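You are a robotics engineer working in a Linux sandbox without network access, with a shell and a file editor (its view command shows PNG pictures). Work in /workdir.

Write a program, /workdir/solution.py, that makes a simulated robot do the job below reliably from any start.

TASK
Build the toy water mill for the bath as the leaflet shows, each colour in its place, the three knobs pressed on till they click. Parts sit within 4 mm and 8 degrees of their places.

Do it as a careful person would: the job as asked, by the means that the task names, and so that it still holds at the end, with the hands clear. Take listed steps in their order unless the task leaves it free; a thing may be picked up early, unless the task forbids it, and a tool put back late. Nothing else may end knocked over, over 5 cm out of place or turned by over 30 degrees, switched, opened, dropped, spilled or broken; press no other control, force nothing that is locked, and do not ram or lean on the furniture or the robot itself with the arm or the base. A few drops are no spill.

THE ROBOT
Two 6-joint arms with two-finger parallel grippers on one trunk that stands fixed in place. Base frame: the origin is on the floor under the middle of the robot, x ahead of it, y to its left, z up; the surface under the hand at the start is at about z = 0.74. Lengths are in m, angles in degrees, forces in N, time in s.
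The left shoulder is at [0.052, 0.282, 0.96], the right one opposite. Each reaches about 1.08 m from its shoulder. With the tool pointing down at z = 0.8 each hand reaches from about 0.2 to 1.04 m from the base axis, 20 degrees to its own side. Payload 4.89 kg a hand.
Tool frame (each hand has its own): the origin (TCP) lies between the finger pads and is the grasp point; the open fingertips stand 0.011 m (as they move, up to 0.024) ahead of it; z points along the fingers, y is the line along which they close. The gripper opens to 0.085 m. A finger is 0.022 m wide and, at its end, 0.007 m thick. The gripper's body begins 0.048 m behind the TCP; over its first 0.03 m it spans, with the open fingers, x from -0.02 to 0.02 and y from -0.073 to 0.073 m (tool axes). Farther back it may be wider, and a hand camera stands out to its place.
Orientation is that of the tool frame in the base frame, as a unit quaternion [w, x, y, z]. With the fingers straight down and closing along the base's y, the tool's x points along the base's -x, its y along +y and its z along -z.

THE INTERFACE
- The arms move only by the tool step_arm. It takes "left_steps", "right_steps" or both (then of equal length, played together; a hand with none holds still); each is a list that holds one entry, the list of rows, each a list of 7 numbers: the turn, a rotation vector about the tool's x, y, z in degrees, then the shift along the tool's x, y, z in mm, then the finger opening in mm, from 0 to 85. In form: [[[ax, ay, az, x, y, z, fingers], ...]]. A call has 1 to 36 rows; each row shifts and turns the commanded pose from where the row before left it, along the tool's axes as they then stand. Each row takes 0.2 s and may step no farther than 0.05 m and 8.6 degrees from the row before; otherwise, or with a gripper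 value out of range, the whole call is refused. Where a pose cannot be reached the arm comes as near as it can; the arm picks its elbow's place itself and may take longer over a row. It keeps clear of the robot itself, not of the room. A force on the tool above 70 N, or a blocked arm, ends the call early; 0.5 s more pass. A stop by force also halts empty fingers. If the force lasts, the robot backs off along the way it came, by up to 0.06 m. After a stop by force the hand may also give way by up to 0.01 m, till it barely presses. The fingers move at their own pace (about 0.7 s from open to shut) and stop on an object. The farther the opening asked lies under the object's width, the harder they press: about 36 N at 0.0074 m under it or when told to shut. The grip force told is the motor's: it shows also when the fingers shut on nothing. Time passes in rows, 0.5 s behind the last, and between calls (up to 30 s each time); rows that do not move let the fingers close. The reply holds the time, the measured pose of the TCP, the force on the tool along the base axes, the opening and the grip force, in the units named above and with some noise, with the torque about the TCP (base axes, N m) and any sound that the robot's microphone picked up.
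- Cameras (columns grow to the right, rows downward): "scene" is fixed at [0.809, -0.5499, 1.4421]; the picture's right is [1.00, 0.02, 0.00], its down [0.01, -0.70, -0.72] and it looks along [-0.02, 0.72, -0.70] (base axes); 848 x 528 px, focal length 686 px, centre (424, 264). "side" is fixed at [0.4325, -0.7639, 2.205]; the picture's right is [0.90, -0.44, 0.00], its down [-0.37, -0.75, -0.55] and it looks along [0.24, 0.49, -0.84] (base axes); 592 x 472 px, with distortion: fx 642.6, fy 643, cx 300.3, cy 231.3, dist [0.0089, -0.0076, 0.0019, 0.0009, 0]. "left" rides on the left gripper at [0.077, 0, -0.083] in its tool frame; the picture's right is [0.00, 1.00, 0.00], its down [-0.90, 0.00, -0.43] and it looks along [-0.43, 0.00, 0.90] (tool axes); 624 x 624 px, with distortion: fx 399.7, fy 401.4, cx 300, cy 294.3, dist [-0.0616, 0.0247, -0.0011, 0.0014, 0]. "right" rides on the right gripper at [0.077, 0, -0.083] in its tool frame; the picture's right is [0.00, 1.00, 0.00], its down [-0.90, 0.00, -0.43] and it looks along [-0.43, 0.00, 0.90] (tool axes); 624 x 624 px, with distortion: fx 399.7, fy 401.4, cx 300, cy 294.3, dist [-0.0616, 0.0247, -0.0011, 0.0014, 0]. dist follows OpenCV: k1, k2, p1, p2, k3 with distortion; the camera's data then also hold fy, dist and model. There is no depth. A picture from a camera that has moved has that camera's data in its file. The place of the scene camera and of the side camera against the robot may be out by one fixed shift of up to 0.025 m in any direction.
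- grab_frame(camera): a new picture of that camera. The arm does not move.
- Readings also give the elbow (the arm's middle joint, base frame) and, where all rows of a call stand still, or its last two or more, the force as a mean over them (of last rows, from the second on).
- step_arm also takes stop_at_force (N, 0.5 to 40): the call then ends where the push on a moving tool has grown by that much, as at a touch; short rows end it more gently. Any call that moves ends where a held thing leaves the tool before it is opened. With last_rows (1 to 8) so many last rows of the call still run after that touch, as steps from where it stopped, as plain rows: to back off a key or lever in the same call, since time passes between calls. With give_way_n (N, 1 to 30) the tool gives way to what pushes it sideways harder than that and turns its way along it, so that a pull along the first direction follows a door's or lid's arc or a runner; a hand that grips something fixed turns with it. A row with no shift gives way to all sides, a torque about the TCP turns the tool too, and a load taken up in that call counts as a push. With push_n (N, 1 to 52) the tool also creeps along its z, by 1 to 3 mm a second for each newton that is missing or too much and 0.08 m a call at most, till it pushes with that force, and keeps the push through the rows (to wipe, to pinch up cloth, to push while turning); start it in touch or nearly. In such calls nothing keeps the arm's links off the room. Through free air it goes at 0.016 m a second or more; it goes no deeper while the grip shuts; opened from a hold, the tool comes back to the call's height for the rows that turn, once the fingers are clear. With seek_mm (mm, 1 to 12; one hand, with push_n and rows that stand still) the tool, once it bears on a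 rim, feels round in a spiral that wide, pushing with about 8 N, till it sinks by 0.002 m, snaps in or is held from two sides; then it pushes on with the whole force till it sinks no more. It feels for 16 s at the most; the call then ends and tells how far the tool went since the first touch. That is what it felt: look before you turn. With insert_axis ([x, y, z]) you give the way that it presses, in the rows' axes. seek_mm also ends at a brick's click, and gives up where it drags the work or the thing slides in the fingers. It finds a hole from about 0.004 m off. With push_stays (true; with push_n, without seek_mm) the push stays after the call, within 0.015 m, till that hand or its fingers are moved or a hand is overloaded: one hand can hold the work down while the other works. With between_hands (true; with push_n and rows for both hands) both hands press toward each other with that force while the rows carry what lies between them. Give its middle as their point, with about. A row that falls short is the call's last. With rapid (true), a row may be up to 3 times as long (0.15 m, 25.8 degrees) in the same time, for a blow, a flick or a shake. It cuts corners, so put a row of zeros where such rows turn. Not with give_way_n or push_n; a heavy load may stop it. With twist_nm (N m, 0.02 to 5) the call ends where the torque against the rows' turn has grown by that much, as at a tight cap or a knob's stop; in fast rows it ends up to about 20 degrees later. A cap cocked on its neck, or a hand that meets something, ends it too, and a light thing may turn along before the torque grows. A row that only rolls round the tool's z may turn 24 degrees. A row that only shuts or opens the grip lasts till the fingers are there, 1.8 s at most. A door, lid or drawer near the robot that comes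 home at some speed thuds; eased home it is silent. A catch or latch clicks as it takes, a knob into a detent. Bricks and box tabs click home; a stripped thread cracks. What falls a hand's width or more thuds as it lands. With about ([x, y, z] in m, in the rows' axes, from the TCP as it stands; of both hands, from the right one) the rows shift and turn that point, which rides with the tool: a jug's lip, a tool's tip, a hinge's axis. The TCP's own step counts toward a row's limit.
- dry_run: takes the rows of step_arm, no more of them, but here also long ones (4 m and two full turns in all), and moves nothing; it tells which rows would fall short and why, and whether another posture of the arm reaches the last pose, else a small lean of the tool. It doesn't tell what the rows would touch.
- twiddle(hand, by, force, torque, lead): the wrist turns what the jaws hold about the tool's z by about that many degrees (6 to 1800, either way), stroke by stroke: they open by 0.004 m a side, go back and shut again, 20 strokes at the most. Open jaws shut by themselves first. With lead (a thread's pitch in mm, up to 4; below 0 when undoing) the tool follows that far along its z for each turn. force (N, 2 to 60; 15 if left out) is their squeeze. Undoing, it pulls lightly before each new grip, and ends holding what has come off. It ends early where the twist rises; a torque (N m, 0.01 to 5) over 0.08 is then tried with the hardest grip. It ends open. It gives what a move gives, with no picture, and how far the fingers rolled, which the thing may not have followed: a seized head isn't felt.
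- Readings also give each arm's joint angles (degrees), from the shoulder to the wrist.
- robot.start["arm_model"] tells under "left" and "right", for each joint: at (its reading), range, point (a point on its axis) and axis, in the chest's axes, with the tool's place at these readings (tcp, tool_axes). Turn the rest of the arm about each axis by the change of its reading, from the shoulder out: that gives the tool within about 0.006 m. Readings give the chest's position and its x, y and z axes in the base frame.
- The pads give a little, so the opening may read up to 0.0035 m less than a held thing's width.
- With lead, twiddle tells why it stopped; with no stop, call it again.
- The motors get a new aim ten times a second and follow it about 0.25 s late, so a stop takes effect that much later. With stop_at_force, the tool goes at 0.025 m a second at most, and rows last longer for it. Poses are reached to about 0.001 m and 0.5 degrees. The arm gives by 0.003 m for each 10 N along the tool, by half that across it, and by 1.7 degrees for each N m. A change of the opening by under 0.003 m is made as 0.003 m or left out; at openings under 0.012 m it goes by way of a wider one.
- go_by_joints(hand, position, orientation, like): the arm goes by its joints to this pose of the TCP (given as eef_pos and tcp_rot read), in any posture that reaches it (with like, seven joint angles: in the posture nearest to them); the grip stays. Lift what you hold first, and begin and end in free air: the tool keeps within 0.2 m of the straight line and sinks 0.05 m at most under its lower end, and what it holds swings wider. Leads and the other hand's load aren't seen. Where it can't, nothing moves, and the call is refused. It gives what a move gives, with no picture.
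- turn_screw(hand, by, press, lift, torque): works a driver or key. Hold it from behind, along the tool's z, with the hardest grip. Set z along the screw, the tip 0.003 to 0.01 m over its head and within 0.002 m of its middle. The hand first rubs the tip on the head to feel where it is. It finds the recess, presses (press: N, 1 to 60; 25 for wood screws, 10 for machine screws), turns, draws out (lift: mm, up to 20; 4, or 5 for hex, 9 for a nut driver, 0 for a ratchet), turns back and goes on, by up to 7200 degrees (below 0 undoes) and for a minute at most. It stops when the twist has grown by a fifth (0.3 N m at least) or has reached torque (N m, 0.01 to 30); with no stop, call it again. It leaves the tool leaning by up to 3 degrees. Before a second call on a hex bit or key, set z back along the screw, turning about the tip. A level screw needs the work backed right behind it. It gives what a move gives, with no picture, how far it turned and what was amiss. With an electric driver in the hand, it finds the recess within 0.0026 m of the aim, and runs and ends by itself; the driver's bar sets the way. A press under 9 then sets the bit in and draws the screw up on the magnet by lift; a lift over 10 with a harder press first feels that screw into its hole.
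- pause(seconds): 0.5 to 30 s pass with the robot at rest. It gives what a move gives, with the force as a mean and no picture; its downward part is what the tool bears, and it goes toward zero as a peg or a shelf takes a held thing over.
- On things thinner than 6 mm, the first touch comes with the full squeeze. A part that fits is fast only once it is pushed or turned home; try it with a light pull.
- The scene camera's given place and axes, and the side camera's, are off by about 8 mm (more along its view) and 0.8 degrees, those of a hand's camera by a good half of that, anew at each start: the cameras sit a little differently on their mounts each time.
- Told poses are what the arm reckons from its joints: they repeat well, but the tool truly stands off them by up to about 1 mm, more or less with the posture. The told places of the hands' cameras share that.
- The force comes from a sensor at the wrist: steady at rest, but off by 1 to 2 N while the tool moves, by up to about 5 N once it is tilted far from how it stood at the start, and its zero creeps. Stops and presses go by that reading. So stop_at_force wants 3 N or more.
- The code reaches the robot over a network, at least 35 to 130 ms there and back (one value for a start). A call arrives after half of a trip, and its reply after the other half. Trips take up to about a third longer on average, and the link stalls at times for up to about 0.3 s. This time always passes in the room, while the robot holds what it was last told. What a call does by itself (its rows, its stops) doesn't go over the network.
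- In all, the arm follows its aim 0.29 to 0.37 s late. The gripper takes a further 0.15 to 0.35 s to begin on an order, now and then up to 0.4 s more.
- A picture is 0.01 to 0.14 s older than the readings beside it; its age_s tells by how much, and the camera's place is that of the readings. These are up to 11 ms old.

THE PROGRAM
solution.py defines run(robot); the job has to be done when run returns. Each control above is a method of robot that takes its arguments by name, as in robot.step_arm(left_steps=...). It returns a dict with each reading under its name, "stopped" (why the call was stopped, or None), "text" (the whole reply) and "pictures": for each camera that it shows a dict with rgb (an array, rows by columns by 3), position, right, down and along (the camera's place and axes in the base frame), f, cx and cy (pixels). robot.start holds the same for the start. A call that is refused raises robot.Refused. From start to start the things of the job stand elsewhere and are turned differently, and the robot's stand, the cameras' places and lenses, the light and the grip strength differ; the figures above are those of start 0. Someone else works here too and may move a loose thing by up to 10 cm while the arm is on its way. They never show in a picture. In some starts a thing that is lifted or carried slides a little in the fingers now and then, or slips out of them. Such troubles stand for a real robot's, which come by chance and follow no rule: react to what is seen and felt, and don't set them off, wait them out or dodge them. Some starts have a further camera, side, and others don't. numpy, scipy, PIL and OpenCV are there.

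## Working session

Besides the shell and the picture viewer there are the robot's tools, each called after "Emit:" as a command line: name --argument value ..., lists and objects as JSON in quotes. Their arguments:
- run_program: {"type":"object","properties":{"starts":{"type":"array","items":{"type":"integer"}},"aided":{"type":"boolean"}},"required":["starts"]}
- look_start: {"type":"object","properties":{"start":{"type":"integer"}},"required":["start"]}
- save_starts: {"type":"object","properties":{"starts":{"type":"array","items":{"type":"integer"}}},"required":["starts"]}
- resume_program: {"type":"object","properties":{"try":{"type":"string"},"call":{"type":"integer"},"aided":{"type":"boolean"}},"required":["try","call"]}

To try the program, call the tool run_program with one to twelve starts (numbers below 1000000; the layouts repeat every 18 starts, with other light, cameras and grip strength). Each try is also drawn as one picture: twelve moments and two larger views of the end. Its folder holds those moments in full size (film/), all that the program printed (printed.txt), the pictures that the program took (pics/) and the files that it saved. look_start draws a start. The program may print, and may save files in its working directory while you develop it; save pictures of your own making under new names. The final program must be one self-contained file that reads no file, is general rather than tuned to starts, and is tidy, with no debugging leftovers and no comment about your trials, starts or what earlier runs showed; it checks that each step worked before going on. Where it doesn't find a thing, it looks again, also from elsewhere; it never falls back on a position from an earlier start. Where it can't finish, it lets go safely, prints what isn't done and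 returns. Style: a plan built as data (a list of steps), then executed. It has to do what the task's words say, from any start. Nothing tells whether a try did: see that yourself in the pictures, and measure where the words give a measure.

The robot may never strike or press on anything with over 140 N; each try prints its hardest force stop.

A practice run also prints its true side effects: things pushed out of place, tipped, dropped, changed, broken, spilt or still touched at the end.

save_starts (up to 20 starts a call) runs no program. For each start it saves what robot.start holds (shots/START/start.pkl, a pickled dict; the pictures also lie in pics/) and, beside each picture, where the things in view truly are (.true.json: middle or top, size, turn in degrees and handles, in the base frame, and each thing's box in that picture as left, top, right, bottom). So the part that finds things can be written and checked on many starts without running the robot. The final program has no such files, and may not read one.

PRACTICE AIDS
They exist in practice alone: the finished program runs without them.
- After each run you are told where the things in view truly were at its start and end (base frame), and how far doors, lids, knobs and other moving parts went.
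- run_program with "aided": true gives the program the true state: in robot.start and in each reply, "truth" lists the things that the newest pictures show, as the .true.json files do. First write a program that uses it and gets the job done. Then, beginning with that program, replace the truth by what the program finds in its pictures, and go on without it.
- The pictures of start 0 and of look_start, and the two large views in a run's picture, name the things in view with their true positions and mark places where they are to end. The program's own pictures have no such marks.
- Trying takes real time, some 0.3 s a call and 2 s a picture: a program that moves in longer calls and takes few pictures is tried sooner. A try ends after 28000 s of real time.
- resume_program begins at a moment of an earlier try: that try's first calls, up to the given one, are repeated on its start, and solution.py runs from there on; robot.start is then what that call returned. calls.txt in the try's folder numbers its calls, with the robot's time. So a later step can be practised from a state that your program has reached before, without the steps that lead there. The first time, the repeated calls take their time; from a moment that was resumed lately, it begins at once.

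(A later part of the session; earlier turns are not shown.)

```bash
cd /workdir; cat src/50_arm.py src/60_planning.py
```

```text
# ---------------------------------------------------------------------------------------------
# An arm: its reach and its moves.
# ---------------------------------------------------------------------------------------------

class Chain:
    """An arm's kinematics, for many postures at once."""
    JOINTS = [0, 1, 3, 4, 5, 6]
    ELBOW, PITCH, ROLL = 2, 4, 5

    def __init__(self, start, side):
        model = start["arm_model"][side]
        chest = np.eye(4)
        chest[:3, :3], chest[:3, 3] = np.transpose(start["chest axes"]), 1000 * np.array(start["chest position"])
        self.angles, self.ranges, points, axes = (np.array(model[key], float)[self.JOINTS]
                                                  for key in ("at", "range", "point", "axis"))
        self.points, self.axes = apply(chest, 1000 * points), unit(axes @ chest[:3, :3].T)
        self.tcp = apply(chest, 1000 * np.array(model["tcp"]))
        self.tool_axes = chest[:3, :3] @ np.transpose(model["tool_axes"])

    def forward(self, angles):
        """The TCP, the tool's axes, and each joint's point and axis."""
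        spin, offset = np.tile(np.eye(3), (len(angles), 1, 1)), np.zeros((len(angles), 3))
        points, axes = [], []
        for point, axis, change in zip(self.points, self.axes, np.radians(angles - self.angles).T):
            points.append(spin @ point + offset)
            axes.append(spin @ axis)
            cross = np.cross(np.eye(3), axis)
            sine, cosine = np.sin(change)[:, None, None], np.cos(change)[:, None, None]
            spin = spin @ (np.eye(3) + sine * cross + (1 - cosine) * (cross @ cross))
            offset = points[-1] - spin @ point
        return spin @ self.tcp + offset, spin @ self.tool_axes, np.stack(points, 1), np.stack(axes, 1)

    def solve(self, poses):
        """The joint angles for tool poses, and which poses are in easy reach."""
        lever = 300.0
        angles, active = np.tile(self.angles, (len(poses), 1)), np.arange(len(poses))
        for _ in range(22):
            tcp, tool_axes, points, axes = self.forward(angles[active])
            twist = Rotation.from_matrix(poses[active, :3, :3] @ tool_axes.transpose(0, 2, 1)).as_rotvec()
            error = np.c_[poses[active, :3, 3] - tcp, lever * twist]
            rates = np.concatenate([np.cross(axes, tcp[:, None] - points), lever * axes], -1)
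            change = np.linalg.solve(rates @ rates.transpose(0, 2, 1) + 50 * np.eye(6), rates @ error[..., None])
            angles[active] += np.clip(np.degrees(change[..., 0]), -25, 25)
            angles[:, self.ELBOW] = np.maximum(angles[:, self.ELBOW], 8)
            active = active[norm(error) > 0.5]
            if not len(active):
                break
        easy = np.all((angles > self.ranges[:, 0] + 12) & (angles < self.ranges[:, 1] - 8), 1)
        easy &= np.abs(angles[:, self.PITCH] - 90) < 62
        easy[active] = False
        return angles, easy

    def wrist(self, angles):
        """Points along the middle of the forearm and the wrist."""
        elbow, forearm_end, wrist = self.forward(angles)[2].transpose(1, 0, 2)[2:5]
        return np.stack([(elbow + forearm_end) / 2, forearm_end, wrist], 1)


def path(start, waypoints, stride):
    """Poses at most a stride apart along straight legs; the wrist never winds round its far side."""
    poses = []
    for end in waypoints:
        step = step_between(start, end)
        count = int(np.ceil(max(norm(step[:3]) / stride, norm(step[3:]) / 7, 1e-6)))
        first, last = (step_between(DOWN, pose) for pose in (start, end))
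        count = max(count, int(np.ceil(norm(last[3:] - first[3:]) / 7)))
        poses += [moved(DOWN, first + (last - first) * k / count) for k in range(1, count + 1)]
        start = end
    return np.array(poses)


class Arm:
    """One arm with its hand and camera. The aim is the pose last commanded."""

    def __init__(self, robot, side):
        self.robot, self.side, self.chain = robot, side, Chain(robot.start, side)
        self.mount, self.gain = NOMINAL_MOUNT, np.ones(3, np.float32)
        self.read(robot.start)
        self.aim, self.opening = self.pose, 85.0

    def read(self, reply):
        w, *vector = reply[f"{self.side}_tcp_rot"]
        self.pose = shift(*1000 * np.array(reply[f"{self.side}_eef_pos"]))
        self.pose[:3, :3] = Rotation.from_quat([*vector, w]).as_matrix()
        self.width = 1000 * reply[f"{self.side}_grip_width"]
        self.force = np.array(reply[f"{self.side}_wrist_force"])
        self.stopped, self.text = reply["stopped"], reply["text"]

    def move(self, waypoints, stride=35.0, opening=None, **options):
        """Goes through the waypoints and tells whether it came to their end."""
        self.opening = self.opening if opening is None else float(np.clip(opening, 0, 85))
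        poses = path(self.aim, waypoints, stride)
        for first in range(0, len(poses), 33):
            leg = [self.aim, *poses[first:first + 33]]
            rows = [self.row(inverse(before) @ after) for before, after in zip(leg, leg[1:])]
            rows += [self.row(np.eye(4))] * 2 * (first + 33 >= len(poses))
            self.read(self.robot.step_arm(**{f"{self.side}_steps": [rows]}, **options))
            self.aim = leg[-1]
            miss = step_between(self.aim, self.pose)
            if self.stopped or norm(miss[:3]) > 25 or norm(miss[3:]) > 5:
                self.aim = nearest_on(leg, self.pose)
                return False
        return True

    def row(self, step):
        step = step_between(np.eye(4), step)
        return [*step[3:].tolist(), *step[:3].tolist(), self.opening]

    def grip(self, opening):
        self.opening = float(np.clip(opening, 0, 85))
        self.read(self.robot.step_arm(**{f"{self.side}_steps": [[self.row(np.eye(4))]]}))

    def trust_readings(self):
        """In free air the tool stands where it was sent, so a marked difference is the aim's fault."""
        miss = step_between(self.aim, self.pose)
        self.aim = moved(self.aim, miss * (np.abs(miss) > [1.2, 1.2, 0.8, 0.8, 0.8, 0.8]))

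    def look(self):
        picture = self.robot.grab_frame(camera=self.side)["pictures"][self.side]
        axes = np.transpose([picture["right"], picture["down"], picture["along"]])
        tool = self.pose.copy()
        tool[:3, :3] = Rotation.from_matrix(axes @ NOMINAL_MOUNT[:3, :3].T).as_matrix()
        return View(picture, tool, self, self.width)


def nearest_on(poses, pose):
    """The pose on a path that lies nearest to the given one."""
    fine = path(poses[0], poses, 0.25)
    turns_off = norm((fine[:, :3, :3] - pose[:3, :3]).reshape(-1, 9))
    return fine[np.argmin(norm(fine[:, :3, 3] - pose[:3, 3]) + 30 * turns_off)]


# ---------------------------------------------------------------------------------------------
# Planning grasps and ways. Every part is approached and left straight from above.
# ---------------------------------------------------------------------------------------------

TRAVEL_FLOOR = TABLE + 118
TAKE_GAP, RELEASE_GAP = 6.0, 4.0
BITES = (12, 8, 6, 4, 2, 0.5)


class Mishap(Exception):
    """Something didn't go as planned."""


class Terrain:
    """The tops of parts, as obstacles for whatever comes from above."""
    CORNER, CELLS, CELL = np.array([200.0, -800.0], np.float32), (550, 800), 2.0

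    def __init__(self, bodies):
        self.tops = {0: np.zeros(self.CELLS, np.float32)}
        for mesh, pose in bodies:
            points = apply(pose, mesh.surface(1.4)[0])
            np.maximum.at(self.tops[0].ravel(), self.cells(points), points[:, 2])

    def cells(self, points):
        rows, columns = (np.clip(np.int32((points[..., k] - self.CORNER[k]) / self.CELL + 0.5), 0, self.CELLS[k] - 1)
                         for k in (0, 1))
        return rows * self.CELLS[1] + columns

    def top(self, cells, margin):
        if margin not in self.tops:
            size = 2 * round(margin / self.CELL) + 1
            form = cv2.MORPH_ELLIPSE if margin < 30 else cv2.MORPH_RECT
            self.tops[margin] = cv2.dilate(self.tops[0], cv2.getStructuringElement(form, (size, size)))
        return self.tops[margin].ravel()[cells]

    def overlaps(self, points, *margins):
        """How far each set of points has to rise to stand over all that lies within each margin of it."""
        cells = self.cells(points)
        return [(self.top(cells, margin) - points[..., 2]).max(-1) for margin in margins]

    def clear_rise(self, points):
        """How far each set of points has to rise to travel."""
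        return np.maximum(np.maximum(self.overlaps(points, 20)[0] + 20, TRAVEL_FLOOR - points[..., 2].min(-1)), 0)


def raised(poses, rise):
    poses = poses.copy()
    poses[..., 2, 3] += rise
    return poses


@dataclass(frozen=True, eq=False)
class Grasp:
    """The tool's pose in a part's frame, for one of its grips."""
    grip: Grip
    tool: np.ndarray
    bite: float


@lru_cache(maxsize=None)
def grasps_of(shape):
    return [Grasp(grip, shift(*grip.middle) @ turn(Z, heading(grip.across) - 90) @ turn(Y, lean) @ DOWN
                  @ shift(z=bite - tip_reach(grip.width)), bite)
            for grip in shape.grips for lean in np.arange(-180, 180, 7.5) for bite in BITES]


def stance_costs(arm, part, pose, tools, width, gap, terrain):
    """How awkward it is to hold the part at this pose with each tool pose; inf where it can't be done."""
    opening = round(width + 2 * gap)
    hand = hand_points(opening) + Z * (tip_reach(width) - tip_reach(opening))
    costs = np.full(len(tools), np.inf)
    upright = (tools[:, 2, 2] < -0.54) & (np.abs(tools[:, 2, 1]) < 0.2)
    unwound = np.einsum("nij,ij->n", tools[:, :3, :3], DOWN[:3, :3]) > -0.85
    live = np.flatnonzero(upright & unwound)
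    live = live[apply_each(tools[live], hand[ConvexHull(hand).vertices])[..., 2].min(1) > TABLE + 1.8]
    if not len(live):
        return costs
    points = apply_each(tools[live], hand)
    touching, *near = (overlap > -1.8 for overlap in terrain.overlaps(points, 2, 4, 6, 10, 16))
    touching |= Terrain([(part.mesh, pose)]).overlaps(points, 0)[0] > -1.8
    cargo = apply(pose, part.mesh.surface(8)[0])
    rise = np.maximum(terrain.clear_rise(points), terrain.clear_rise(cargo)) + 15
    (low, easy), (high, easy_high) = arm.chain.solve(tools[live]), arm.chain.solve(raised(tools[live], rise))
    touching |= terrain.overlaps(arm.chain.wrist(low), 70)[0] > -70
    elbow, roll = np.minimum(low, high)[:, Chain.ELBOW], low[:, Chain.ROLL]
    lean = np.degrees(np.arcsin(-tools[live, 2, 0]))
    cost = np.array([3, 1.5, 0.7, 0.3]) @ near + ((lean - 5) / 25) ** 2 + (roll / 100) ** 2
    cost += (np.maximum(35 - elbow, 0) / 14) ** 2 + (np.degrees(tools[live, 2, 1]) / 5) ** 2
    costs[live] = np.where(easy & easy_high & ~touching, cost, np.inf)
    return costs


def stances(arm, part, pose, gap, terrain):
    """For each grasp, the least cost of holding the part at this pose, and the part's frame that gives it."""
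    frames, costs = pose @ part.shape.twins, []
    for grip, grasps in itertools.groupby(grasps_of(part.shape), lambda grasp: grasp.grip):
        tools = frames[None] @ np.array([grasp.tool for grasp in grasps])[:, None]
        flat = stance_costs(arm, part, pose, tools.reshape(-1, 4, 4), grip.width, gap, terrain)
        costs.append(flat.reshape(-1, len(frames)))
    costs = np.vstack(costs)
    return costs.min(1), part.shape.twins[costs.argmin(1)]


@dataclass
class Carry:
    """A way to take a part from one pose to another with one grasp. The twins turn it at both ends."""
    cost: float
    arm: Arm
    grasp: Grasp
    start_twin: np.ndarray
    end_twin: np.ndarray
    end: np.ndarray


class Planner:
    """Finds how to carry one part among the others."""

    def __init__(self, arms, part, terrain):
        self.arms, self.part, self.terrain, self.known = arms, part, terrain, {}

    def stances(self, arm, pose, gap):
        key = arm.side, pose.tobytes(), gap
            self.known[key] = stances(arm, self.part, pose, gap, self.terrain)

    def direct(self, start, end):
        grasps, options = grasps_of(self.part.shape), []
        shallow = np.array([3 / (1 + grasp.bite / 2) for grasp in grasps])
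        for arm in self.arms:
            take, start_twins = self.stances(arm, start, TAKE_GAP)
            leave, end_twins = self.stances(arm, end, RELEASE_GAP)
            costs = take + leave + shallow
            k = costs.argmin()
            options.append(Carry(costs[k], arm, grasps[k], start_twins[k], end_twins[k], end))
        return min(options, key=lambda carry: carry.cost)

    def free_spots(self, margin):
        """Places on the table with room for the part and the hand, the handiest first."""
        spots = np.mgrid[660:880:15, -200:480:15, TABLE:TABLE + 1].reshape(3, -1).T
        spots = spots[self.terrain.top(self.terrain.cells(spots), round(self.part.mesh.radius + margin)) == 0]
        return spots[np.argsort(norm((spots - [740, 30, TABLE]) * [2, 1, 0]))]

    def first_leg(self, end):
        """The carry to begin with: to the end, or to a spot from which the end is easier to reach."""
        start = self.part.pose
        best = self.direct(start, end)
        cost = best.cost
        spots = [spot for margin in (50, 35, 20) for spot in self.free_spots(margin)[:1]]
        for spot, rest, yaw in itertools.product(spots[:2], self.part.shape.rests, (0, 90, 180, 270, 45, 225)):
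            if cost < 14:
                break
            between = shift(*spot) @ turn(Z, heading(end[:, 0]) + yaw) @ rest
            first = self.direct(start, between)
            if first.cost < cost:
                both = max(first.cost, self.direct(between, end).cost) + 4
                best, cost = (first, both) if both < cost else (best, cost)
        if not np.isfinite(cost):
            raise Mishap(f"the {self.part.kind} can't be grasped where it lies")
        return best


def route(arm, goal, terrain, cargo):
    """The shortest of a few ways from the arm's aim to a goal in free air, with these points on the tool."""
    start = raised(arm.aim, terrain.clear_rise(apply(arm.aim, cargo)))
    low, high = sorted(pose[2, 3] for pose in (start, goal))
    ways = []
    for height, back in itertools.product((low, high, high + 30, high + 60, high + 110), (0, 80, 170)):
        vias = [shift(-back, 0, max(height - pose[2, 3], 0)) @ pose for pose in (start, goal)]
        ways.append([start, *vias, goal])
    for way in sorted(ways, key=lambda way: norm(np.diff([pose[:3, 3] for pose in way], axis=0)).sum()):
        poses = path(start, way, 12)
        points = apply_each(poses, cargo)
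        if terrain.overlaps(points, 14)[0].max() < -12 and points[..., 2].min() > TRAVEL_FLOOR - 25:
            angles, easy = arm.chain.solve(poses)
            if easy[3:].all() and terrain.overlaps(arm.chain.wrist(angles), 70)[0].max() < -70:
                return way
    raise Mishap("no free way was found")
```

```bash
cd /workdir; cat src/70_job.py; cat dev/h_log.py; cat dev/t4.py
```

```text
# ---------------------------------------------------------------------------------------------
# The job.
# ---------------------------------------------------------------------------------------------

def stance(x, y, z, yaw=0, lean=0):
    return shift(x, y, z) @ turn(Z, yaw) @ turn(Y, -lean) @ DOWN


# Tool poses and finger openings from which the hands' cameras see the whole table.
LOOKOUTS = {"left": [(stance(710, 170, 990), 85), (stance(810, 190, 1020, -25, 22), 45),
                     (stance(810, 390, 1020, 25, 22), 85), (stance(700, 430, 990), 45)],
            "right": [(stance(700, -130, 990), 85), (stance(810, -150, 1020, -15, 22), 45),
                      (stance(800, -30, 1020, 30, 22), 85)]}
PARKING = {"left": stance(520, 500, 1040), "right": stance(520, -480, 1040)}
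ATTEMPTS = 6
ARM_GIVE = np.array([0.15, 0.15, 0.3])
NUDGES = [(0, 0), (0, 0), (1.4, 0), (-1.4, 0), (0, 1.4), (0, -1.4), (2.6, 0), (-2.6, 0)]


@dataclass
class Hold:
    """A part in a hand, and its pose in the tool frame."""
    arm: Arm
    part: Part
    grip: Grip
    pose: np.ndarray

    def tool_for(self, pose):
        return pose @ inverse(self.pose)


class Builder:
    """Knows where the parts are, and carries out the steps of the plan."""

    def __init__(self, robot):
        self.arms = [Arm(robot, side) for side in LOOKOUTS]
        self.base = Part("base")
        self.loose = sorted((Part(step.kind) for step in PLAN), key=lambda part: list(KINDS).index(part.kind))
        self.built = {"base": self.base}
        self.hold, self.calibrated = None, False

    # Seeing

    @property
    def known(self):
        return [part for part in [*self.built.values(), *self.loose] if part.pose is not None]

    def terrain(self, without=None):
        return Terrain([(part.mesh, part.pose) for part in self.known if part is not without])

    def look(self, arm):
        view = arm.look()
        if self.hold and self.hold.arm is arm:
            view.carried = Part(self.hold.part.kind, view.tool @ self.hold.pose)
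        return view

    def survey(self):
        """Looks over the table with both hands, and finds every loose part anew."""
        views = []
        for arm in self.arms:
            own = []
            for pose, opening in LOOKOUTS[arm.side]:
                self.travel(arm, pose, opening)
                own.append(self.look(arm))
            if not self.calibrated:
                balance_colours(arm, own)
                calibrate_mount(arm, own)
            views += own
        self.calibrated = True
        self.follow_base(views)
        for part in self.loose:
            if part.pose is not None and not self.follow(part, views):
                part.pose = None
        for part in self.loose:
            if part.pose is None:
                self.search(part, views)

    def search(self, part, views):
        """Looks for a loose part in the pictures: upright first, then fallen over."""
        part.pose, rests = None, part.shape.rests
        fit = find(part, views, self.known, rests[:1]) or find(part, views, self.known, rests[1:])
        part.pose = fit and fit.pose
        return fit is not None

    def follow(self, part, views):
        """Updates a loose part's pose from the pictures; tells whether it is still about there."""
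        fit = fit_part(part, settled(part, part.pose), views, self.known, ON_TABLE, (14, 7, 3, 2.5))
        there = confirmed(part, fit, views, self.known)
        if there:
            part.pose = fit.pose
        return there

    def follow_base(self, views):
        """Updates the pose of the base, with all that stands on it."""
        base, fit = self.base, None
        if base.pose is not None:
            fit = fit_part(base, settled(base, base.pose), views, self.known, ON_TABLE, (14, 7, 3, 2.5))
        if fit is None or fit.support < 0.55 or not confirmed(base, fit, views, self.known):
            fit = find(base, views, [part for part in self.loose if part.pose is not None], base.shape.rests[:1])
            if fit is None:
                raise Mishap("the base isn't seen")
            both = fit.pose, turned_round(base, fit.pose)
            if base.pose is None:
                fit.pose = max(both, key=lambda pose: buoy_peg_relief(pose, views))
            else:
                fit.pose = max(both, key=lambda pose: pose[:, 0] @ base.pose[:, 0])
        for part in self.built.values():
            if part is not base:
                part.pose = fit.pose @ inverse(base.pose) @ part.pose
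        base.pose = fit.pose

    def follow_held(self, view):
        """Checks how the part lies in the fingers."""
        hold = self.hold
        fit = fit_part(view.carried, view.carried.pose, [view], self.known, (0.7, 0.3, 0.7, 0.5, 0.7, 0.5),
                       (14, 7, 3, 2.5), view.tool[:3, :3])
        if not confirmed(view.carried, fit, [view], self.known):
            return
        view.carried.pose, hold.pose = fit.pose, inverse(view.tool) @ fit.pose

    def place_of(self, step, views=()):
        """Where the step's part belongs, going by the parts that take it as the pictures show them."""
        place = self.base.pose @ shift(*step.place)
        spots, offsets = [], []
        for name in step.on:
            support = self.built[name]
            nominal = self.base.pose @ shift(*PLACES[name])
            spot = apply(nominal, (0, 0, support.mesh.high[2])) if support.shape.turned else place[:3, 3]
            if views and support is not self.base:
                fit = fit_part(support, support.pose, views, self.known, (1, 1, 0.2, 0.3, 0.3, 0.3), (6, 3, 2.5))
                support.pose = fit.pose
            twin = min(support.pose @ support.shape.twins, key=lambda pose: norm((pose - nominal)[:3, :3].ravel()))
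            spots.append(spot)
            offsets.append((apply(twin @ inverse(nominal), spot) - spot) * [1, 1, 0])
        centre, offset = np.mean(spots, 0), np.mean(offsets, 0)
        levers = (spots - centre) * [1, 1, 0]
        yaw = np.degrees(np.cross(levers, offsets)[:, 2].sum() / (np.sum(levers ** 2) + 1))
        return moved(place, np.r_[offset, yaw * Z], centre)

    # Moving

    def cargo(self, arm, opening):
        points = hand_points(round(opening))
        if self.hold and self.hold.arm is arm:
            points = np.vstack([points, apply(self.hold.pose, self.hold.part.mesh.surface(6)[0])])
        return points

    def go(self, arm, waypoints, **options):
        """A move that has to come to its end."""
        arrived = arm.move(waypoints, **options)
        self.check_hold(arm)
        if not arrived:
            raise Mishap(f"the {arm.side} hand was stopped on its way")

    def check_hold(self, arm):
        hold = self.hold
        if hold and hold.arm is arm and arm.width < arm.opening + 1.2:
            self.hold = None
            raise Mishap(f"the {hold.part.kind} slipped out of the fingers")

    def travel(self, arm, goal, opening=None):
        """Takes the hand through free air to as near over the goal as that allows."""
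        for other in self.arms:
            if other is not arm and norm((other.aim - PARKING[other.side])[:3, 3]) > 5:
                self.fly(other, PARKING[other.side], None)
        self.fly(arm, goal, opening)

    def fly(self, arm, goal, opening):
        self.lift(arm)
        terrain, cargo = self.terrain(), self.cargo(arm, max(arm.width, opening or 0))
        goal = raised(goal, terrain.clear_rise(apply(goal, cargo)))
        self.go(arm, route(arm, goal, terrain, cargo), stride=28, opening=opening)
        arm.trust_readings()

    def lift(self, arm):
        rise = self.terrain().clear_rise(apply(arm.aim, self.cargo(arm, arm.width)))
        if rise > 3:
            self.go(arm, [raised(arm.aim, rise * share) for share in (0.02, 0.06, 0.12, 0.2, 0.32, 0.5, 0.75, 1)])

    def take(self, part, carry):
        """Grasps a loose part and lifts it."""
        arm, grasp, width = carry.arm, carry.grasp, carry.grasp.grip.width
        planned = part.pose = settled(part, part.pose @ carry.start_twin)
        self.travel(arm, planned @ grasp.tool, width + 2 * TAKE_GAP)
        views = [self.look(arm)]
        if not self.follow(part, views):
            self.search(part, views)
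            raise Mishap(f"the {part.kind} isn't where it was")
        if mismatch(part.shape, part.pose, planned) > 8:
            raise Mishap(f"the {part.kind} has moved")
        tool = settled(part, part.pose) @ grasp.tool
        self.go(arm, [raised(tool, arm.aim[2, 3] - tool[2, 3] - 5), tool], stop_at_force=6)
        views = [self.look(arm)]
        fit = fit_part(part, part.pose, views, self.known, (1.5, 1.5, 0.4, 0.1, 0.1, 1.5), (14, 7, 3, 2.5))
        if confirmed(part, fit, views, self.known):
            part.pose = fit.pose
        held = centred(inverse(views[0].tool) @ part.pose, grasp.grip)
        arm.grip(width - (9 if part.shape is KNOB else 5.5))
        if abs(arm.width - width) > 3.5:
            arm.grip(width + 2 * TAKE_GAP)
            part.pose = None
            raise Mishap(f"the fingers missed the {part.kind}")
        self.hold, part.pose = Hold(arm, part, grasp.grip, held), None

    def release(self):
        hold, self.hold = self.hold, None
        hold.part.pose = hold.arm.pose @ hold.pose
        hold.arm.grip(hold.grip.width + 2 * RELEASE_GAP)
        return hold.part

    def put_down(self, pose):
        """Sets the held part on the table."""
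        arm = self.hold.arm
        self.travel(arm, self.hold.tool_for(pose))
        self.follow_held(self.look(arm))
        tool = self.hold.tool_for(pose)
        self.go(arm, [raised(tool, arm.aim[2, 3] - tool[2, 3] - 5), raised(tool, 6)], stop_at_force=6)
        arm.move([raised(tool, -2)], stride=1.5, stop_at_force=4)
        self.check_hold(arm)
        part = self.release()
        self.lift(arm)
        part.pose = pose

    def insert(self, step, twin):
        """Brings the held part to its place and lowers it till it sits."""
        hold, arm = self.hold, self.hold.arm

        def goal(views=()):
            return hold.tool_for(self.place_of(step, views) @ twin)

        for _ in range(3):
            expected = goal()
            self.travel(arm, expected)
            overview = self.look(arm)
            self.follow_held(overview)
            self.follow_base([overview])
            tool = goal([overview])
            if norm((tool - expected)[:3, 3]) < 12:
                break
        body = apply(self.place_of(step), hold.part.mesh.surface(2)[0])
        depth = self.terrain().overlaps(body, 4)[0]
        for nudge in NUDGES:
            hover = raised(tool, depth + 9)
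            self.go(arm, [raised(hover, max(arm.aim[2, 3] - hover[2, 3] - 5, 0)), hover], stop_at_force=6)
            views = [overview, self.look(arm)]
            self.follow_held(views[1])
            self.follow_base(views)
            tool = goal(views)
            aimed = shift(*nudge) @ tool
            self.go(arm, [raised(aimed, depth + 3)], stride=4)
            arm.move([raised(aimed, -1.5)], stride=1.5, stop_at_force=5)
            self.check_hold(arm)
            short = arm.pose[2, 3] - tool[2, 3]
            if short < (depth - 3.5 if step.clicks else 2.5):
                return tool
            self.go(arm, [raised(arm.aim, depth + 6 - short)], stride=6)
        raise Mishap(f"the {step.name} doesn't go into its place")

    def press(self, arm, seat):
        """Presses straight down toward the seat, harder and harder, till a click is heard."""
        axes = seat[:3, :3]
        give = axes @ (ARM_GIVE * (axes.T @ -Z))
        start, rest, push = arm.aim, arm.force[2], 0.0
        for depth in np.arange(2, 30, 2.0):
            arm.move([shift(*give[:2] * (push + 6), -depth) @ start], stride=1)
            push = arm.force[2] - rest
            clicked = "click" in arm.text
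            if clicked or push > 52 or arm.stopped:
                break
        arm.move([raised(start, arm.pose[2, 3] - start[2, 3])], stride=3)
        return clicked

    def perform(self, step):
        """Adds one part to the mill."""
        while True:
            part = self.choose(step.kind)
            place = self.place_of(step)
            carry = Planner(self.arms, part, self.terrain(part)).first_leg(place)
            self.take(part, carry)
            if carry.end is place:
                break
            self.put_down(carry.end @ carry.end_twin)
        seat = self.insert(step, carry.end_twin)
        clicked = not step.clicks or self.press(carry.arm, seat)
        self.release()
        self.lift(carry.arm)
        views = [self.look(carry.arm)]
        self.follow_base(views)
        place = self.place_of(step) @ carry.end_twin
        fit = fit_part(part, place, views, self.known, (1, 1, 1, 1, 1, 1), (10, 5, 2.5))
        part.pose = fit.pose
        self.loose.remove(part)
        self.built[step.name] = part

    def choose(self, kind):
        """A loose part of the kind, looked for again if none is known."""
        for again in (False, True):
            if again:
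                self.survey()
            for part in self.loose:
                if part.kind == kind and part.pose is not None:
                    return part
        raise Mishap(f"no {kind} is found")

    def free_hand(self):
        """Sets down what the hand still holds."""
        if self.hold:
            part = self.hold.part
            spot = Planner(self.arms, part, self.terrain()).free_spots(35)[0]
            now = self.hold.arm.pose @ self.hold.pose
            self.put_down(settled(part, shift(*(spot - now[:3, 3])) @ now))

    def build(self):
        for step in PLAN:
            for _ in range(ATTEMPTS):
                try:
                    self.free_hand()
                    if self.base.pose is None:
                        self.survey()
                    self.perform(step)
                    break
                except Mishap as mishap:
                    print(f"{step.name}: {mishap}")
            else:
                return

    def finish(self):
        self.free_hand()
        for arm in self.arms:
            self.fly(arm, PARKING[arm.side], None)


PLACES = {"base": (0, 0, 0), **{step.name: step.place for step in PLAN}}


def settled(part, pose):
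    """The pose made to lie truly on the table, in the nearest of the part's ways of lying."""
    ups = [(twin[:3, :3] @ rest[2, :3], rest[2, 3] - rest[2, :3] @ twin[:3, :3].T @ twin[:3, 3])
           for rest in part.shape.rests for twin in part.shape.twins]
    up, height = max(ups, key=lambda entry: entry[0] @ pose[2, :3])
    level_pose = moved(pose, step_between(np.eye(4), swing(pose[:3, :3] @ up, Z)), apply(pose, part.mesh.middle))
    return raised(level_pose, TABLE + height - level_pose[2, 3])


def centred(pose, grip):
    """A part's pose in the tool frame once the pads have closed on it."""
    middle, across = apply(pose, grip.middle), pose[:3, :3] @ grip.across
    square = step_between(np.eye(4), swing(across, Y))[3:]
    return moved(pose, np.r_[0, -middle[1], 0, square], middle)


def run(robot):
    builder = Builder(robot)
    builder.build()
    builder.finish()
    missing = [step.name for step in PLAN if step.name not in builder.built]
    print("Not done: " + ", ".join(missing) if missing else "The water mill is built.")
# development harness: logs everything to out.txt / log.pkl
import pickle, sys, time, traceback, builtins
np.set_printoptions(precision=2, suppress=True, linewidth=250)
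_OUT = open('out.txt', 'w', buffering=1); _LOG = []; _S = dict(calls=0, truth=None, b=None, t=0)
def _p(*a): builtins.print(*a, file=_OUT)
def print(*a): builtins.print(*a); _p('PRINT', *a)
_NAMES={'water mill base':'base','long mill bridge':'long bridge','short mill bridge':'short bridge','mill spinner':'spinner','mill sieve':'sieve','toy buoy':'buoy'}
def _true(kind, mid):
    th=[t for t in (_S['truth'] or []) if (_NAMES.get(t['name']) or t['name'].replace(' mill','').replace(' paddle',''))==kind]
    if not th: return ''
    t=min(th,key=lambda t:norm(np.array(t['centre'])*1000-mid)); return 'true-est %s tilt %s yaw %s'%(np.array(t['centre'])*1000-mid,t['tilt'],t['yaw'])
class _Robot:
    def __init__(s, r): s.r=r; s.start=r.start; s.Refused=r.Refused
    def step_arm(s, **k):
        r=s.r.step_arm(**k); _S['calls']+=1; side='left' if 'left_steps' in k else 'right'; _S['t']=r['time_s']
        _LOG.append(('step',k,{a:b for a,b in r.items() if a not in ('pictures','truth')}))
        extra=[l for l in r['text'].split('\n') if not l.startswith(('time_s','left_','right_','chest','truth')) and 'joints allow' not in l]
        _p('  #%d t%.0f %s n%d %s'%(_S['calls'],r['time_s'],side[0],len(k[side+'_steps'][0]),k.get('stop_at_force','')),np.array(r[side+'_eef_pos'])*1000,'F',r[side+'_wrist_force'],'w %.1f'%(1000*r[side+'_grip_width']),' '.join(extra)[:230].replace("the force on the tool changed by as much as was asked; the commanded pose now lies on the row's line, as far along as the tool got",'TOUCH'))
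        return r
    def grab_frame(s, **k):
        r=s.r.grab_frame(**k); _S['calls']+=1; _S['truth']=r.get('truth')
        if isinstance(_S['truth'],dict): _S['truth']=_S['truth'].get('things')
        _LOG.append(('grab',k,{'pictures':{c:{a:(b if a!='rgb' else cv2.imencode('.png',b)[1]) for a,b in p.items()} for c,p in r['pictures'].items()},'truth':_S['truth']}))
        _p('  #%d LOOK'%_S['calls'],k['camera'],'pic',sum(l[0]=='grab' for l in _LOG)-1); return r
_fit=fit_part; _depth=[0]
def fit_part(part,pose,views,others,freedom,*a):
    f=_fit(part,pose,views,others,freedom,*a)
    if not _depth[0]:
        mid=apply(f.pose,part.mesh.middle); d=step_between(pose,f.pose); d[:3]=mid-apply(pose,part.mesh.middle)
        _p('    fit',part.kind,'v%d'%len(views),'%d/%d'%(f.count,f.expected),'cov %.2f'%coverage(part,f.pose,views,others),'at',mid.round(1),'d',d,'sd',f.spread[:3],_true(part.kind,mid))
    return f
_find=find
def find(part,views,*a):
    _depth[0]+=1; f=_find(part,views,*a); _depth[0]-=1
    _p('    find',part.kind,f and ('%d/%d'%(f.count,f.expected),apply(f.pose,part.mesh.middle).round(1),f.pose[2,:3],_true(part.kind,apply(f.pose,part.mesh.middle)))); return f
def _wrap(name,show=lambda *a:''):
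    f=getattr(Builder,name)
    def g(self,*a,**k):
        _S['b']=self; _p(name.upper(),show(*a),'real %.0f'%(time.time()-_S['t0'])); return f(self,*a,**k)
    setattr(Builder,name,g)
_wrap('perform',lambda s:s.name); _wrap('take',lambda p,c:'%s %s cost %.1f bite %s'%(p.kind,c.arm.side,c.cost,c.grasp.bite)); _wrap('insert'); _wrap('press'); _wrap('release'); _wrap('survey'); _wrap('put_down')
_move=Arm.move
def _mv(self,w,*a,**k):
    ok=_move(self,w,*a,**k); _p('      goal-pose',step_between(self.pose,w[-1])); return ok
Arm.move=_mv
_run=run
def run(robot):
    _S['t0']=time.time()
    try: _run(_Robot(robot))
    except Exception: _p(traceback.format_exc()); builtins.print(traceback.format_exc()[-700:])
    pickle.dump((robot.start,_LOG),open('log.pkl','wb')); builtins.print('real %.0f'%(time.time()-_S['t0']))
from sv import *
def world(n):
    T=truth_of(n); parts=[]
    for k,v in T.items():
        if k in KINDS:
            for c,y in v: p=Part(k); p.pose=shift(c[0],c[1],TABLE)@turn(Z,y)@p.shape.rests[0]; parts.append(p)
    b=[p for p in parts if p.kind=='base'][0]
    for k,dy in (('white knob',-18),('white knob',30),('red knob',100)): parts.append(Part(k,shift(b.pose[0,3]-107,b.pose[1,3]+dy,TABLE)))
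    return b,parts
for n in map(int,sys.argv[1:]):
    st=pickle.load(open('../shots/%d/start.pkl'%n,'rb')); arms=[Arm(NS(start=st),s) for s in ('left','right')]
    b,parts=world(n); loose=[p for p in parts if p is not b]; print('start',n,b.pose[:2,3]); t=time.time(); o=''
    for step in PLAN:
        p=[p for p in loose if p.kind==step.kind]
        if not p: print('missing',step.kind); continue
        p=p[0]; loose.remove(p); end=b.pose@shift(*step.place)
        for leg in range(3):
            ter=Terrain([(q.mesh,q.pose) for q in parts if q is not p])
            try: c=Planner(arms,p,ter).first_leg(end)
            except Mishap as m: o+='\n !!%s %s\n'%(step.name,m); p.pose=end; break
            a,e=p.pose@c.start_twin@c.grasp.tool,c.end@c.end_twin@c.grasp.tool
            f=lambda T:'%.0f/%.0f'%(np.degrees(np.arcsin(-T[2,0])),wrapped(heading(T[:,1])-90))
            o+=' %s:%s %.0f b%g %s>%s%s;'%(step.name.replace('pillar','').replace('middle','m').replace('left','l'),c.arm.side[0],c.cost,c.grasp.bite,f(a),f(e),'' if c.end is end else ' FERRY')
            cargo=np.vstack([hand_points(round(c.grasp.grip.width)),apply(inverse(c.grasp.tool),p.mesh.surface(8)[0])])
            c.arm.aim=a
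            try: route(c.arm,raised(e,ter.clear_rise(apply(e,cargo))+10),ter,cargo)
            except Mishap: o+=' NOROUTE'
            p.pose=c.end
            if c.end is end: break
    print(o,'t %.0f'%(time.time()-t))
```

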